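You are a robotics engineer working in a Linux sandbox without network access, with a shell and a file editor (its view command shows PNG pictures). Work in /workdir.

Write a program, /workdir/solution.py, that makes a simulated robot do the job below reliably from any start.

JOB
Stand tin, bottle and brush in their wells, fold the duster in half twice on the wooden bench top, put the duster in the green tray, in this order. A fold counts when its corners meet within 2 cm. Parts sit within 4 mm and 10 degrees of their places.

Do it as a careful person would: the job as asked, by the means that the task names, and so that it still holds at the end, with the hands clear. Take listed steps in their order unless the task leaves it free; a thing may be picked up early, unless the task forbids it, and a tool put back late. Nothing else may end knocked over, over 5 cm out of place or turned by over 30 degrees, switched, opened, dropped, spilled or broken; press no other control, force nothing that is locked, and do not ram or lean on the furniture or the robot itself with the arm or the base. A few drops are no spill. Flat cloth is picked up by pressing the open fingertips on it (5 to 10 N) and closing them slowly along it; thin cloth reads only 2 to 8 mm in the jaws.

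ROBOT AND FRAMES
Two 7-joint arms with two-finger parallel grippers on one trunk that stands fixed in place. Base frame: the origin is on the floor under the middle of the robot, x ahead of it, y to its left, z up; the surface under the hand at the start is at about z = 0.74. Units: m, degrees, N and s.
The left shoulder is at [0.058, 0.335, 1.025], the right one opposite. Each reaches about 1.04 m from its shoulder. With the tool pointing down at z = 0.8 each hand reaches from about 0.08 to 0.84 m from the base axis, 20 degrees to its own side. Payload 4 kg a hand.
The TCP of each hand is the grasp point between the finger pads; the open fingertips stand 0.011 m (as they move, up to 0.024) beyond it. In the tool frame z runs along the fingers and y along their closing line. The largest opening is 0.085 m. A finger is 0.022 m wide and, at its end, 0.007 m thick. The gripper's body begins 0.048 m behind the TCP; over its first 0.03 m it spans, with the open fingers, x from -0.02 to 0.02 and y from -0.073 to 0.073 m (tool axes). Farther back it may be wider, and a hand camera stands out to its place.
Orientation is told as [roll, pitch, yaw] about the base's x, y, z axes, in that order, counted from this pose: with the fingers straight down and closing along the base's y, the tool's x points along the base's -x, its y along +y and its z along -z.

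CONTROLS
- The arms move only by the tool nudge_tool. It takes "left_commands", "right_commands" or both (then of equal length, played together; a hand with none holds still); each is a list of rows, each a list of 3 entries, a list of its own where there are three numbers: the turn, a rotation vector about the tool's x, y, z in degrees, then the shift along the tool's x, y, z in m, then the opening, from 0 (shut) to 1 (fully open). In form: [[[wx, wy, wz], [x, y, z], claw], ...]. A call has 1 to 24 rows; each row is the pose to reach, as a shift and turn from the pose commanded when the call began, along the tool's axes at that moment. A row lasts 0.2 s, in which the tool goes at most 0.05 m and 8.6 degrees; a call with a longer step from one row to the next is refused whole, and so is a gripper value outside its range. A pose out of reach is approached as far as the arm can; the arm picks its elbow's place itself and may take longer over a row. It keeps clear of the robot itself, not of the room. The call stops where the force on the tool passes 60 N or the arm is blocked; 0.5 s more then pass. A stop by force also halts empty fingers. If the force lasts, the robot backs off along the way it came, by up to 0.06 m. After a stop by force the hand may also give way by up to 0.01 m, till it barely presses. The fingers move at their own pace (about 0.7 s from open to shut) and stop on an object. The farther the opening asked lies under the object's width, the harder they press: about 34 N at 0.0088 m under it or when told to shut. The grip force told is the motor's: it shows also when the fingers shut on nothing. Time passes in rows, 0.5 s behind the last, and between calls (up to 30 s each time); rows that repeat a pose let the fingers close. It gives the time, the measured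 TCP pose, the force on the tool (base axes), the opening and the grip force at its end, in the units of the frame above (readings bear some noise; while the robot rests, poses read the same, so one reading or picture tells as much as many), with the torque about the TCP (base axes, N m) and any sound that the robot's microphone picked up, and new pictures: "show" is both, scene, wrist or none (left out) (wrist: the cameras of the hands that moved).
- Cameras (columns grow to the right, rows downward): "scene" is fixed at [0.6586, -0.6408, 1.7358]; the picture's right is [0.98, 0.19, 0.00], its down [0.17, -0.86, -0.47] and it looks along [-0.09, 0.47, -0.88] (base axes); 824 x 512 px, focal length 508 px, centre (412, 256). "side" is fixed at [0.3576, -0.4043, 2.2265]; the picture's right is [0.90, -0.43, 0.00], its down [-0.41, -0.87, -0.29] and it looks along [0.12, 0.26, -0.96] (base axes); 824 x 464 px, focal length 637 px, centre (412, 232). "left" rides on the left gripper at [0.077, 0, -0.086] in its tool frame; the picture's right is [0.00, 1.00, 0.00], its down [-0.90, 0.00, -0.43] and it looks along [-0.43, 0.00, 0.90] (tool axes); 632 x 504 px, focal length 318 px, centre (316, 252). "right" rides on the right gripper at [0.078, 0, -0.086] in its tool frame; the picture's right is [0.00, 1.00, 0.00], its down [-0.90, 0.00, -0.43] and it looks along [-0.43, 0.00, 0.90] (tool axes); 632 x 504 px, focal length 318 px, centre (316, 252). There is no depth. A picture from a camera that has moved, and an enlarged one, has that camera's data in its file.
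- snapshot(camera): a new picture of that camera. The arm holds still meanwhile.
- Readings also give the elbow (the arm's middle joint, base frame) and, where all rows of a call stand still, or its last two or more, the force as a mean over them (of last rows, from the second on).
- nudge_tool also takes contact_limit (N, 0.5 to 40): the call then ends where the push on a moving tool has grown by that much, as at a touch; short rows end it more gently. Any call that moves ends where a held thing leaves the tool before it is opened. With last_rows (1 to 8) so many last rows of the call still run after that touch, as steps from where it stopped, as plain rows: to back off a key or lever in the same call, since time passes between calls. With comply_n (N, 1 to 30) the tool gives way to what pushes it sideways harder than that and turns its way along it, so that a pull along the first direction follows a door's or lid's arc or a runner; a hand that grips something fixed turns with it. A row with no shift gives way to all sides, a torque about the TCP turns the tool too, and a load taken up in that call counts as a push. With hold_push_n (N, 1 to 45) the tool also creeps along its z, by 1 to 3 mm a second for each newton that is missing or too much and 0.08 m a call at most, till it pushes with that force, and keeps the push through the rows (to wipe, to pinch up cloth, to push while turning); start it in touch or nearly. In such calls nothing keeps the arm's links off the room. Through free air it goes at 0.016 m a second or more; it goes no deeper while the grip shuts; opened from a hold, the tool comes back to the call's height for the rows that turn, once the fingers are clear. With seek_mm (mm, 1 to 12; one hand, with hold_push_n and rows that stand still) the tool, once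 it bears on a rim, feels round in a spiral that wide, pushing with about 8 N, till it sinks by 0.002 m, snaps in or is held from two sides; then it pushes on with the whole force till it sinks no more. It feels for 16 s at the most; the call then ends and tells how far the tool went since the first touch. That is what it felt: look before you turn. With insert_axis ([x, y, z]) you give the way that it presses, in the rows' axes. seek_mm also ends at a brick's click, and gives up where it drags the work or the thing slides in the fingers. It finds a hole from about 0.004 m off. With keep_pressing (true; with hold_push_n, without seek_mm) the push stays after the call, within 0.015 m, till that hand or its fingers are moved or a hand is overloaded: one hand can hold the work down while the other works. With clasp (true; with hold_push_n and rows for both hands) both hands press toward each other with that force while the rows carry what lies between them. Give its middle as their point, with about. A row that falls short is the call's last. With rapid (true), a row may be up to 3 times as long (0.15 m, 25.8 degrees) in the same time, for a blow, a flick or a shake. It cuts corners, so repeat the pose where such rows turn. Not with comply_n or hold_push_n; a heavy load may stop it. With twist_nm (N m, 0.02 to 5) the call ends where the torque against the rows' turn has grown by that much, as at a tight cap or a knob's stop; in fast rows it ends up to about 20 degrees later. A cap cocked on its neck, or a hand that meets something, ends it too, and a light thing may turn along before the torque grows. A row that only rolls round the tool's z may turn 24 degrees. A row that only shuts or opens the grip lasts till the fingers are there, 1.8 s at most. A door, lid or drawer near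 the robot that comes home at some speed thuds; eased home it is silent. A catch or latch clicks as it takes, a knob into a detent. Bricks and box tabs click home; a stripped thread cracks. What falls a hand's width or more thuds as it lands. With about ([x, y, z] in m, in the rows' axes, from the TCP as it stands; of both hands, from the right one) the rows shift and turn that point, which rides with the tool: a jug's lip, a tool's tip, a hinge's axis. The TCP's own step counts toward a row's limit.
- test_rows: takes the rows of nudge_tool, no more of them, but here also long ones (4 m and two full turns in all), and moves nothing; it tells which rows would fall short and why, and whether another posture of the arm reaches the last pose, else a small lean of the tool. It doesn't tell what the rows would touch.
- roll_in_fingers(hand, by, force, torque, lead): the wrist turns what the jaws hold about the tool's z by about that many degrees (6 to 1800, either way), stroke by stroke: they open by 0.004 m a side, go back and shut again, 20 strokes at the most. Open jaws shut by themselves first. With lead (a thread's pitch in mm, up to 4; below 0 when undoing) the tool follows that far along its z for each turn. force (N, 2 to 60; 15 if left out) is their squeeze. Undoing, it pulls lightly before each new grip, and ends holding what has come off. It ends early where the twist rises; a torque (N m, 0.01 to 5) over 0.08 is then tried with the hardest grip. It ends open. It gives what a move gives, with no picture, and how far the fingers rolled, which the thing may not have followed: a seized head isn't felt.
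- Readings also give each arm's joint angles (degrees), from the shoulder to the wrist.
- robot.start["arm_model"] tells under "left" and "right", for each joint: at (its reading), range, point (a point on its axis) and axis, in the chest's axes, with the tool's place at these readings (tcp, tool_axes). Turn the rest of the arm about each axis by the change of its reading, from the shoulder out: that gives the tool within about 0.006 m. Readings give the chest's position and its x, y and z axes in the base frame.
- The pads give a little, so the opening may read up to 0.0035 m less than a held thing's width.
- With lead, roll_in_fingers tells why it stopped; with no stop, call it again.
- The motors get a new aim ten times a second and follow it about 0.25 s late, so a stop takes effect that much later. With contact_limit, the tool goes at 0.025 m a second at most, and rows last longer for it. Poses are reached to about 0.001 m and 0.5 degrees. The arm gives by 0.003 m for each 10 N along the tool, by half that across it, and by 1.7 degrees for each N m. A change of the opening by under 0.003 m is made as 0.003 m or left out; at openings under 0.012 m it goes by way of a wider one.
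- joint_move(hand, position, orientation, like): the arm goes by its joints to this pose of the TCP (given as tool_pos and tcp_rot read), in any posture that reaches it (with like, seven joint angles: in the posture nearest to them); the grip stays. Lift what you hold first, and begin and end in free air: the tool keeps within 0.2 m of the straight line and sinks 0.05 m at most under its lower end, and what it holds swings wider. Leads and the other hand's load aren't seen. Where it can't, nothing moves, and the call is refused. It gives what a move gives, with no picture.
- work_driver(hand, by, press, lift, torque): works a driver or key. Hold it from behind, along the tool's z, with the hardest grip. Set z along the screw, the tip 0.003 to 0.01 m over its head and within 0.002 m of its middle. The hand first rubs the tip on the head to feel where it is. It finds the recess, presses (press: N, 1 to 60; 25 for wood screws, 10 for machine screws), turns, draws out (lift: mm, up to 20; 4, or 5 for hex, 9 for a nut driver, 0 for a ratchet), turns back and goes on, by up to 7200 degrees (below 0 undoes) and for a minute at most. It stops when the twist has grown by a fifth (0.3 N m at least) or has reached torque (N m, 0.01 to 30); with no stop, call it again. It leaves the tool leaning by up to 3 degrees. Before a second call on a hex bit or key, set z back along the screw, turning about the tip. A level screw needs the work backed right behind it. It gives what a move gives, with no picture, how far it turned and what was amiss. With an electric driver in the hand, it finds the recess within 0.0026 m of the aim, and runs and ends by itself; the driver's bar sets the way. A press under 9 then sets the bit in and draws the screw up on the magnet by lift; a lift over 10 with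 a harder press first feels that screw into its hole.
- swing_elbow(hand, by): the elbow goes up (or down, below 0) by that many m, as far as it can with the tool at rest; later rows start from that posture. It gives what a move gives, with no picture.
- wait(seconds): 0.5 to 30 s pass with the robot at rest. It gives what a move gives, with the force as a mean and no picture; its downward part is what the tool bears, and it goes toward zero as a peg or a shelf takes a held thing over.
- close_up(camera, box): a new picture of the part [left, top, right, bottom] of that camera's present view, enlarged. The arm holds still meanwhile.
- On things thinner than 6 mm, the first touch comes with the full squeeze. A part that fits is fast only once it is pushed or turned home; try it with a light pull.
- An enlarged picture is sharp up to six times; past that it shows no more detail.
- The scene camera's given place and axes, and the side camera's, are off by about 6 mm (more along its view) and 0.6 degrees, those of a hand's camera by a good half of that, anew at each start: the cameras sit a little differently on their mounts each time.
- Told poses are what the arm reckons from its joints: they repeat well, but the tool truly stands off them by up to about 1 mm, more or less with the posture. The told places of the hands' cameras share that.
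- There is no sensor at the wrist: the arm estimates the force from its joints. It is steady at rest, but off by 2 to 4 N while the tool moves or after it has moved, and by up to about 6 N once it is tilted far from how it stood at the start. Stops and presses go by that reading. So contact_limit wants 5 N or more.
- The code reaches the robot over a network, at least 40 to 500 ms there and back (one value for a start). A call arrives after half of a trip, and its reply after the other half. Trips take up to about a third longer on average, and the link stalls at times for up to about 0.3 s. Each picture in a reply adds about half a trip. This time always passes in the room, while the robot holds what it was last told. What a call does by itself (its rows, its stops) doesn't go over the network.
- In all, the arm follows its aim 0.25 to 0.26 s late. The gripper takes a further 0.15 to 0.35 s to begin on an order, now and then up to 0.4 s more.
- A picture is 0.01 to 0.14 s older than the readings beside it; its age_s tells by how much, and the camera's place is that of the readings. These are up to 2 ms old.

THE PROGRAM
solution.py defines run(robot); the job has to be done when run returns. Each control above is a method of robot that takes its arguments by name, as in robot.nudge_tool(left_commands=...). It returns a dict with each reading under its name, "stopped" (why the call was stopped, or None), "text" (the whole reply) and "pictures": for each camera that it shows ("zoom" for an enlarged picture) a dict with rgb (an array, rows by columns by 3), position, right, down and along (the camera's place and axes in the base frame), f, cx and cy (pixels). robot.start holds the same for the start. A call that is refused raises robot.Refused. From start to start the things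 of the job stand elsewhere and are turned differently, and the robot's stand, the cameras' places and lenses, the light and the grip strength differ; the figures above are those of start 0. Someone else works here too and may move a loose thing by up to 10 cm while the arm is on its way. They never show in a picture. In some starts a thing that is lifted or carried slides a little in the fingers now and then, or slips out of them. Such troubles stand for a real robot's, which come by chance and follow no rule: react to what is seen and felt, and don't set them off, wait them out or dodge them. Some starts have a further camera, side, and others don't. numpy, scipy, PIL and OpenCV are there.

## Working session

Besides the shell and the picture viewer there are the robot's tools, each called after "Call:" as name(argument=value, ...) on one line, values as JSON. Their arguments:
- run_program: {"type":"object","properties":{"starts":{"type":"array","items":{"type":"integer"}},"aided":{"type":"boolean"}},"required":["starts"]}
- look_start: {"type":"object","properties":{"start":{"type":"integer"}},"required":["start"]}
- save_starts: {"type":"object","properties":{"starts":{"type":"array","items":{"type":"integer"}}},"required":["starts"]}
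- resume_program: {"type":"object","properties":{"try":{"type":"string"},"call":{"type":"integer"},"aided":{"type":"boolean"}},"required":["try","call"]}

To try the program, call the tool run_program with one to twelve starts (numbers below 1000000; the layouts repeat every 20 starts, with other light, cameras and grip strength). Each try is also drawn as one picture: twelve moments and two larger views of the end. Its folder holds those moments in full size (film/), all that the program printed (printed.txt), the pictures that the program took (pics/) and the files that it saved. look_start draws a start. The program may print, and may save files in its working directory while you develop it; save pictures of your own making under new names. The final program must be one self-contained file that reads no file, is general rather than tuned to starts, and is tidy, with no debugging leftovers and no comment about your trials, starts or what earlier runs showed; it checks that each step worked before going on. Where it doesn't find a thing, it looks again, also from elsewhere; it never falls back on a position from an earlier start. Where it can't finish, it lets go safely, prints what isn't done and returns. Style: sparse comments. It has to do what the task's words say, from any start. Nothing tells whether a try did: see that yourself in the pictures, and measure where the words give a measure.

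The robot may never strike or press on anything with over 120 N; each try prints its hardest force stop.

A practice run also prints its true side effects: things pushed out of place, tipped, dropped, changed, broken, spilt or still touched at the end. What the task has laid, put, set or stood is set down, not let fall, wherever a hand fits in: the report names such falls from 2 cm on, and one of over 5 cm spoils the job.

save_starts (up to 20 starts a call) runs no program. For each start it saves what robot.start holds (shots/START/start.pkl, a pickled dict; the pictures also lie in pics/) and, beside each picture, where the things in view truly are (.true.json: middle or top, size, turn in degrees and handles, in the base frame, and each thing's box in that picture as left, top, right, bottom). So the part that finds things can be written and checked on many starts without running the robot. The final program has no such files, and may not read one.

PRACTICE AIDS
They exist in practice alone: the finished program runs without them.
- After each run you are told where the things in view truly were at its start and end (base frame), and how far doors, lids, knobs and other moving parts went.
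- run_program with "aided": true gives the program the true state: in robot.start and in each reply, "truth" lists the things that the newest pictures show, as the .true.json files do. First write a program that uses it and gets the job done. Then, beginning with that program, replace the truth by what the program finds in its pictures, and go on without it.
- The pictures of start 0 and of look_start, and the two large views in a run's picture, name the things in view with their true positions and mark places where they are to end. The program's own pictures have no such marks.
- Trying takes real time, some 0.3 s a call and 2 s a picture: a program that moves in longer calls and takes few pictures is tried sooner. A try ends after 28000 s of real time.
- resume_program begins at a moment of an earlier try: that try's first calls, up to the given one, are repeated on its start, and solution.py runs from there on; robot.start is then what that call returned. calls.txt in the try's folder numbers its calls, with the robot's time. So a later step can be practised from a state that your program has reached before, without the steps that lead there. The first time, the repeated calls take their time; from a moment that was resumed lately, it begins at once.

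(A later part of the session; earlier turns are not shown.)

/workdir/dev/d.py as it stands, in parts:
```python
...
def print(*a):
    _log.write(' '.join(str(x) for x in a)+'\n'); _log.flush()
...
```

View /workdir/v/m.png

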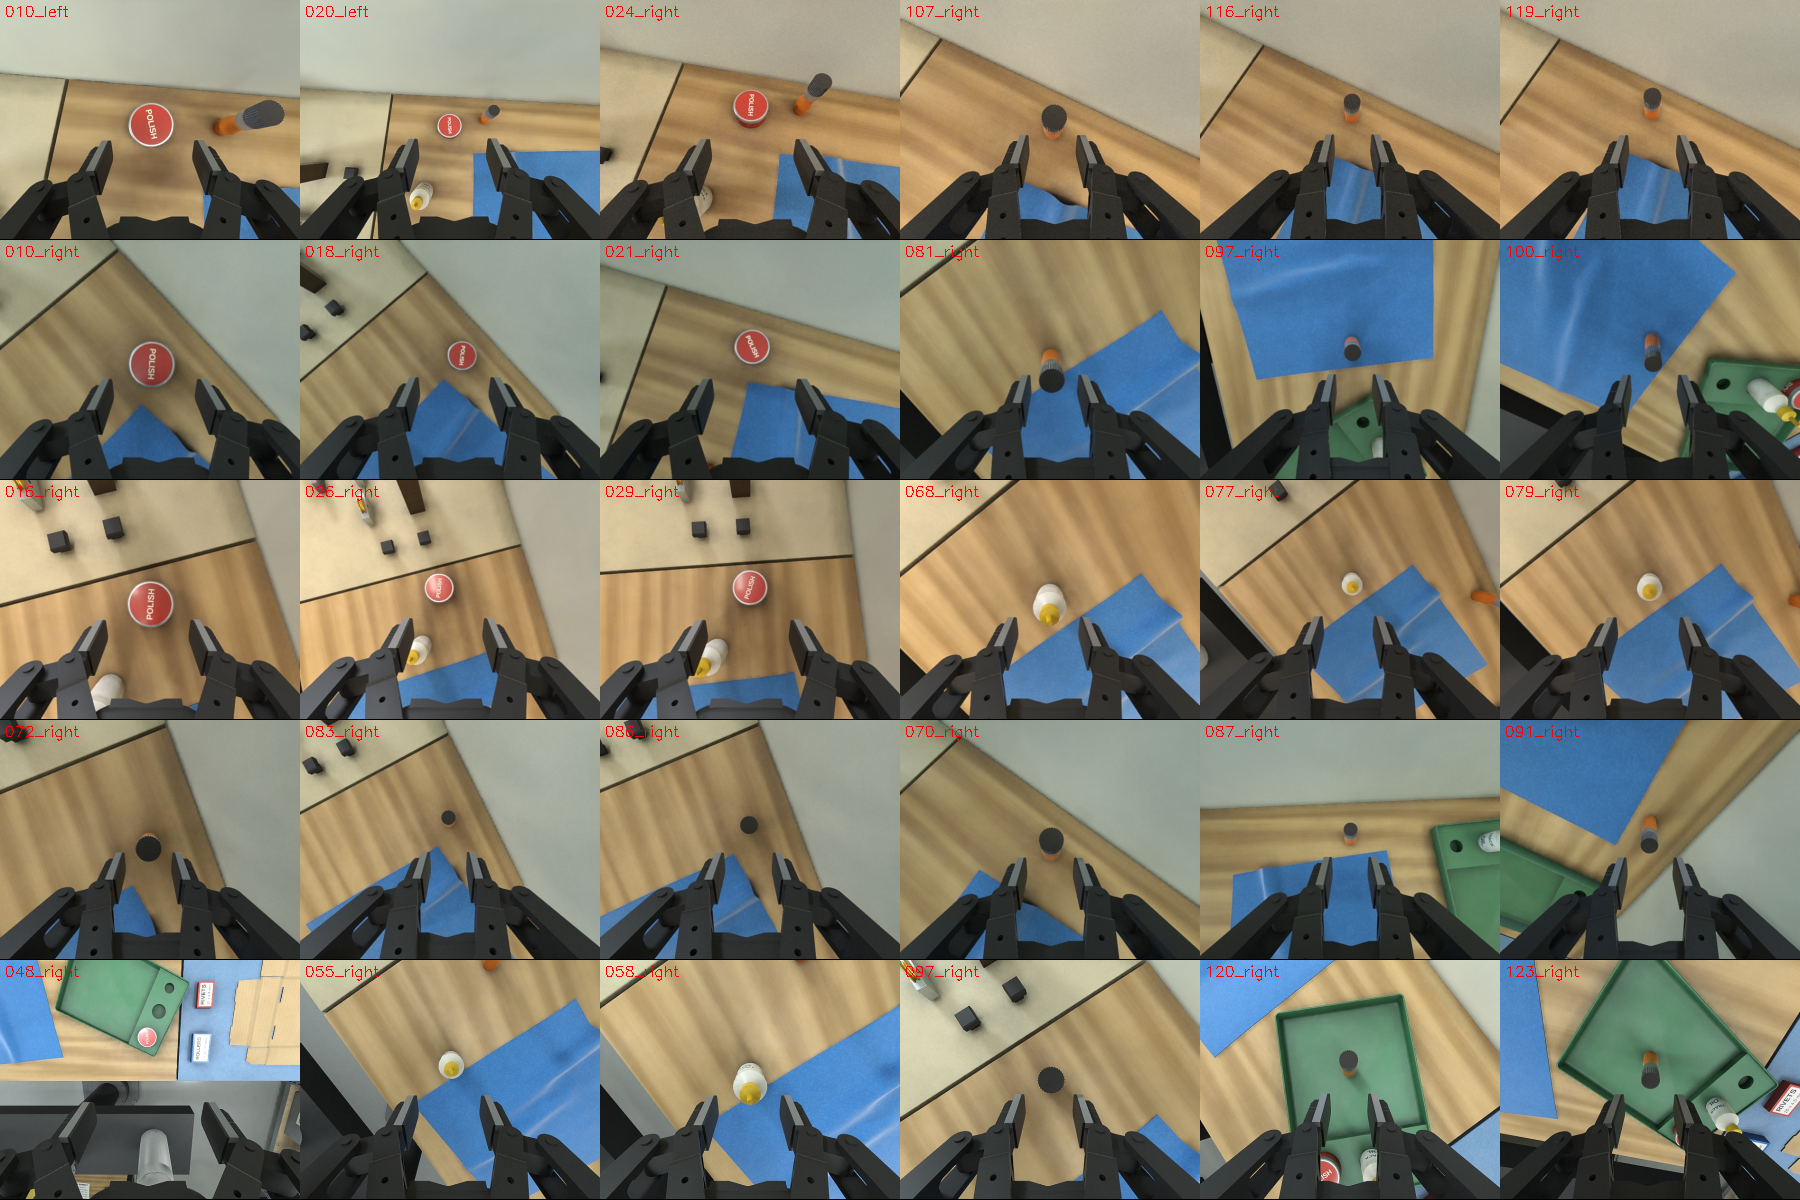

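```bash
cd /workdir && cat > solution.py <<'E'
def run(robot):
    print([t for t in robot.start.get('truth', []) if 'duster' in str(t)])
E
for d in runs/066_start*; do echo $d $(grep snapshot $d/calls.txt | tail -9 | awk '{print $1}' | tr '\n' ' '); done
```

```text
runs/066_start560 95 107 109 115 116 128 130 132 143
runs/066_start561 123 135 137 143 144 156 158 160 171
runs/066_start562 87 99 101 107 108 120 122 124 135
runs/066_start564 83 95 97 103 104 116 118 120 131
runs/066_start567 92 104 106 112 113 125 127 129 140
runs/066_start569 106 118 120 126 127 139 141 143 154
runs/066_start570 125 137 139 145 146 158 160 162 173
runs/066_start571 101 113 115 121 122 134 136 138 149
runs/066_start586 86 98 100 106 107 119 121 123 134
runs/066_start598 89 101 103 109 110 122 124 126 137
runs/066_start611 102 114 116 122 123 135 138 140 151
runs/066_start617 95 96 108 110 116 117 129 131 141
```

Call:
resume_program(try="runs/066_start564", call=120, aided=true)

```text
start 564: the program ran to its end; ended at 273 s after 0 calls; force stops 0; side effects: none; picture: runs/067_start564/film.png
truly, at the start (base frame, m): green tray middle [0.568, -0.292, 0.752], turned -13.0 degrees; polish tin middle [0.636, 0.297, 0.758], turned 44.0 degrees; oil bottle middle [0.748, 0.117, 0.789], turned 124.0 degrees; track brush middle [0.395, 0.236, 0.783], turned -50.0 degrees; duster middle [0.54, 0.06, 0.742], its own corners [[0.365, 0.199, 0.741], [0.398, -0.111, 0.741], [0.715, -0.076, 0.742], [0.68, 0.219, 0.741]], 98% lying open; wooden bench top top [0.561, -0.025, 0.74], turned 90.0 degrees; green tray top [0.529, -0.283, 0.744], turned -13.0 degrees; guide block middle [0.545, 0.455, 0.751], turned -90.0 degrees; guide block middle [0.615, 0.455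, 0.751], turned -90.0 degrees; sash stile middle [0.615, 0.53, 0.8], turned -180.0 degrees; sash roller middle [0.52, 0.54, 0.758], turned -90.0 degrees
truly, at the end (base frame, m): green tray middle [0.567, -0.292, 0.752], turned -13.0 degrees; polish tin middle [0.653, -0.375, 0.762], turned 42.0 degrees; oil bottle middle [0.669, -0.305, 0.793], turned 124.0 degrees; track brush middle [0.682, -0.247, 0.787], turned -52.0 degrees; duster middle [0.499, 0.068, 0.744], its own corners [[0.458, 0.169, 0.746], [0.458, 0.157, 0.741], [0.465, 0.169, 0.742], [0.472, 0.169, 0.745]], 27% lying open; wooden bench top top [0.561, -0.025, 0.74], turned 90.0 degrees; green tray top [0.528, -0.283, 0.744], turned -13.0 degrees; dust seal middle [0.44, 0.625, 0.752], turned -90.0 degrees; sash roller middle [0.52, 0.54, 0.758], turned -90.0 degrees; sash roller middle [0.52, 0.625, 0.758], turned -90.0 degrees; guide block middle [0.545, 0.455, 0.751], turned -90.0 degrees; sash stile middle [0.615, 0.53, 0.8], turned -180.0 degrees; sash stile middle [0.615, 0.615, 0.8], turned -180.0 degrees; roller rail middle [0.405, 0.825, 0.762], turned -90.0 degrees; guide block middle [0.615, 0.455, 0.751], turned -90.0 degrees
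truly, parts that move: brown card box inner wall turns from 90 (shut) to 0 (open) degrees: -0 at the start, -0 to -0 on the way, -0 at the end; brown card box wall top turns from 90 (shut) to 0 (open) degrees: -0 at the start, -0 to -0 on the way, -0 at the end; brown card box left front ear turns from 90 (shut) to 0 (open) degrees: -0 at the start, -0 to -0 on the way, -0 at the end; brown card box front wall turns from 90 (shut) to 0 (open) degrees: -0 at the start, -0 to -0 on the way, -0 at the end
[{'name': 'duster', 'centre': [0.499, 0.068, 0.744], 'corners': [[0.398, 0.022, 0.751], [0.535, -0.035, 0.753], [0.602, 0.104, 0.759], [0.458, 0.169, 0.746]], 'top_z': 0.759, 'own_corners': [[0.458, 0.169, 0.746], [0.458, 0.157, 0.741], [0.465, 0.169, 0.742], [0.472, 0.169, 0.745]], 'lies_open': 0.27}]
```

```bash
cd /workdir && cat mkd.sh; cat dev/d.py; cat fl.sh; ./mkd.sh dev/d.py; diff <(head -1378 solution.py) v/final_b.py && echo same_head
```

```text
#!/bin/bash
cd /workdir; ./mk.sh dev/m.py dev/v.py dev/f.py dev/j.py dev/c.py dev/z.py "$@"

import traceback,time,os,re,pickle
_log=open('log.txt','w')
np.set_printoptions(precision=1,suppress=True,linewidth=200)
def print(*a):
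    _log.write(' '.join(str(x) for x in a)+'\n'); _log.flush()
NAME={'tin':'polish tin','bottle':'oil bottle','brush':'track brush'}
def startno(): return int(re.search(r'start(\d+)', os.getcwd()).group(1))
def thing(a,name): return next((t for t in a.state.get('truth',[]) if t['name']==name),None)
def T(a): return f"{a.state['time']:.0f}s"
def after(cls,name,fn):
    old=getattr(cls,name)
    def new(a,*p,**k):
        r=old(a,*p,**k)
        try: fn(a,r,*p)
        except Exception: print('hook',name,traceback.format_exc()[-200:])
        return r
    setattr(cls,name,new)
def note(a,tag,item,hand):
    t=thing(a,NAME[item.name]); p=a.pose(hand); g=thing(a,'green tray')
    s=f"{T(a)} {item.name} {tag} w{a.width(hand)*1000:.1f}"
    if t:
        c=np.array(t['centre']); s+=f" inhand{(c-p.p)@p.axes*1000} tilt{t['tilt']} z{(t['foot_top_z'][0]-BENCH)*1000:.0f}"
        if g: s+=f" well{(c-Tray(*g['centre'][:2],g['yaw']).well(item))[:2]*1000}"
    print(s)
after(Stowing,'take',lambda a,r,g,yaw: print(T(a),g.item.name,'take',r,g.hand,g.lean[:2],round(yaw),'' if g.item.upright else 'LYING'))
after(Stowing,'lower',lambda a,r,g,*p: r>0.003 and note(a,'touch %.0f'%(r*1000),g.item,g.hand))
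after(Stowing,'finish_move',lambda a,r,g: note(a,'let go '+('seated' if g.item in a.seated else 'NOT SEATED'),g.item,g.hand))
after(Workplace,'unwind',lambda a,r,h: print(T(a),'unwind',h))
def dus(a,tag=''):
    t=thing(a,'duster') or (tag=='seen' and getattr(a,'ld',None)); s=f"{T(a)} {tag} w{a.width('left')*1000:.1f}/{a.width('right')*1000:.1f}"
    if tag=='seen': s=f"{T(a)} seen {a.cloth.size*1000} {a.cloth.fill:.2f} yaw{a.cloth.yaw:.0f} folds {a.cloth.folds}"+(f" intray {a.tray.local(a.cloth.centre)[:2]*1000+[40,0]} {abs((a.tray.local(a.cloth.outline)+[.04,0,0])[:,:2]).max()*1000:.0f}" if a.on_tray(a.cloth.centre) else '')
    if t:
        C=np.array(t['own_corners']); D=lambda i,j: round(1000*np.linalg.norm(C[i]-C[j])); V=lambda i,j:'(%d %d %d)'%tuple(np.round((C[i]-C[j])*1000))
        s+=f" top{(t['top_z']-.74)*1000:.0f}"
        if D(0,1)<100: s+=f" MAX {max(D(i,j) for i in range(4) for j in range(4))} 0-3{V(0,3)} 1-2{V(1,2)} 3-2{V(3,2)}"
        elif D(0,3)<100: s+=f" 0-3{V(0,3)} 1-2{V(1,2)} len {D(0,1)} {D(3,2)}"
    print(s)
after(Folding,'survey_cloth',lambda a,r,*p: dus(a,'seen'))
_pinch0=Folding.pinch
def pinch0(a,span,push):
    t=thing(a,'duster') or getattr(a,'ld',None)
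    if push>10 and t:
        C=np.array(t['own_corners']); u=unit(at(C[3]-C[2],0)); acr=np.cross(u,Z); b=C[2:].mean(0); tp=C[:2].mean(0); o=heading(span.turn)*span.half
        print('aim left in %.1f right in %.1f top %.1f along %.1f/%.1f'%tuple(1000*v for v in (SIDE/2-(span.p+o-b)@acr,(span.p-o-b)@acr,(span.p-o-tp)@acr,(span.p-b)@u,(span.p-tp)@u)))
    _pinch0(a,span,push); dus(a,'pinch')
    if push>10: a.snap('left')
Folding.pinch=pinch0
after(Stowing,'carry',lambda a,r,g,*p: (not r or abs(a.width(g.hand)-a.taken_width)>.0005) and print(T(a),g.item.name,'CARRY',r,'%.1f->%.1f'%(a.taken_width*1000,a.width(g.hand)*1000)))
after(Folding,'unpinch',lambda a,r,*p: dus(a,'UNPINCH'))
after(Folding,'come_down',lambda a,r,*p: r or print(T(a),'MOVED'))
J=lambda a:' '.join('%d'%round(v) for v in a.state['right_joint angles'])
after(Folding,'come_over',lambda a,r,sp: sp.splay[1] and print(T(a),'spread',J(a)))
_release=Folding.release
def release(a,hands,span):
    dus(a,'laid (%.0f %.0f %.0f)'%(span.p[0]*1000,span.p[1]*1000,span.turn)+(' J '+J(a) if span.tilt[1]==35 else '')); _release(a,hands,span)
Folding.release=release
def look(a,hand):
    pic=a.snap(hand); a.ld=thing(a,'duster'); return View(pic,a.mount[hand],a.gains[hand])
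Workplace.look=look
def fin(a,r):
    hand=min(HANDS,key=a.is_parked); v=a.look(hand); ok=a.spot_tray(v); out=[]
    for it in a.items:
        w=a.tray.well(it); sc,foot,_=it.confirm(v,w,Tray.DECK-Tray.FLOOR); out.append('%.2f/%.1f'%(sc,1000*np.linalg.norm(foot-w)))
    print(T(a),'final',ok,*out)
after(Folding,'duster',fin)
_play=Arms.play
def play(a,tracks,**o):
    if a.state['time']>480: raise SystemError('too long')
    r=_play(a,tracks,**o)
    for h,rows in tracks.items():
        e=np.linalg.norm(a.pose(h).p-rows[-1].p); ang=np.degrees(Rotation.from_matrix(a.pose(h).axes.T@rows[-1].axes).magnitude())
        txt=' '.join(l for l in a.state['text'].split('\n') if not l.startswith(('left_','right_','time','chest')) and 'allow a turn' not in l)
        if not o and (r or e>0.012 or ang>2.5 or 'out of reach' in txt):
            print('OFF',T(a),h,round(e*1000),round(ang),np.round(rows[-1].p*1000),round(rows[-1].yaw),np.round(rows[-1].lean[:2]),np.round(a.state[h+'_joint angles']).astype(int),str(r)[:60],txt[:130])
    return r
Arms.play=play
_run=run
def run(robot):
    try: _run(robot); print('end')
    except Exception: print(traceback.format_exc())

after(Folding,'seen_twice',lambda a,r,c: print('twice',(r.corners-c.corners).mean(0)[:2]*1000))
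after(Stowing,'roll_aside',lambda a,r,*p: print(T(a),'ROLLED'))
#!/bin/bash
# compact fold log of the newest run
cd /workdir; date; n=${1:-$(ls runs | tail -1 | cut -d_ -f1)}
for d in runs/${n}_start*; do echo -n "${d#runs/*start} "; grep -a -e 'folds 1 top' -e '^aim' -e '^twice' -e 'pinch w.*0-3' -e 'folds 2.* top' $d/log.txt | sed -E 's/^[0-9]+s //; s/seen \[[^]]*\] [0-9.]+ yaw-?[0-9]+ folds //; s/top[0-9]+ //; s/ len.*//; s/left in //; s/right in //; s/pinch (w[0-9./]*) .*/\1/; s/intray \[[^]]*\] ([0-9]+) (MAX [0-9]+).*/T\1 \2/' | uniq | tr '\n' '|' | cut -c1-330; echo
grep -a -e OFF -e CARRY -e LYING -e 'NOT SEATED' -e Stopped -e Error -e ROLLED -e UNPINCH -e touch $d/log.txt | cut -c1-150 | sed 's/^/    /'; done
same_head
```

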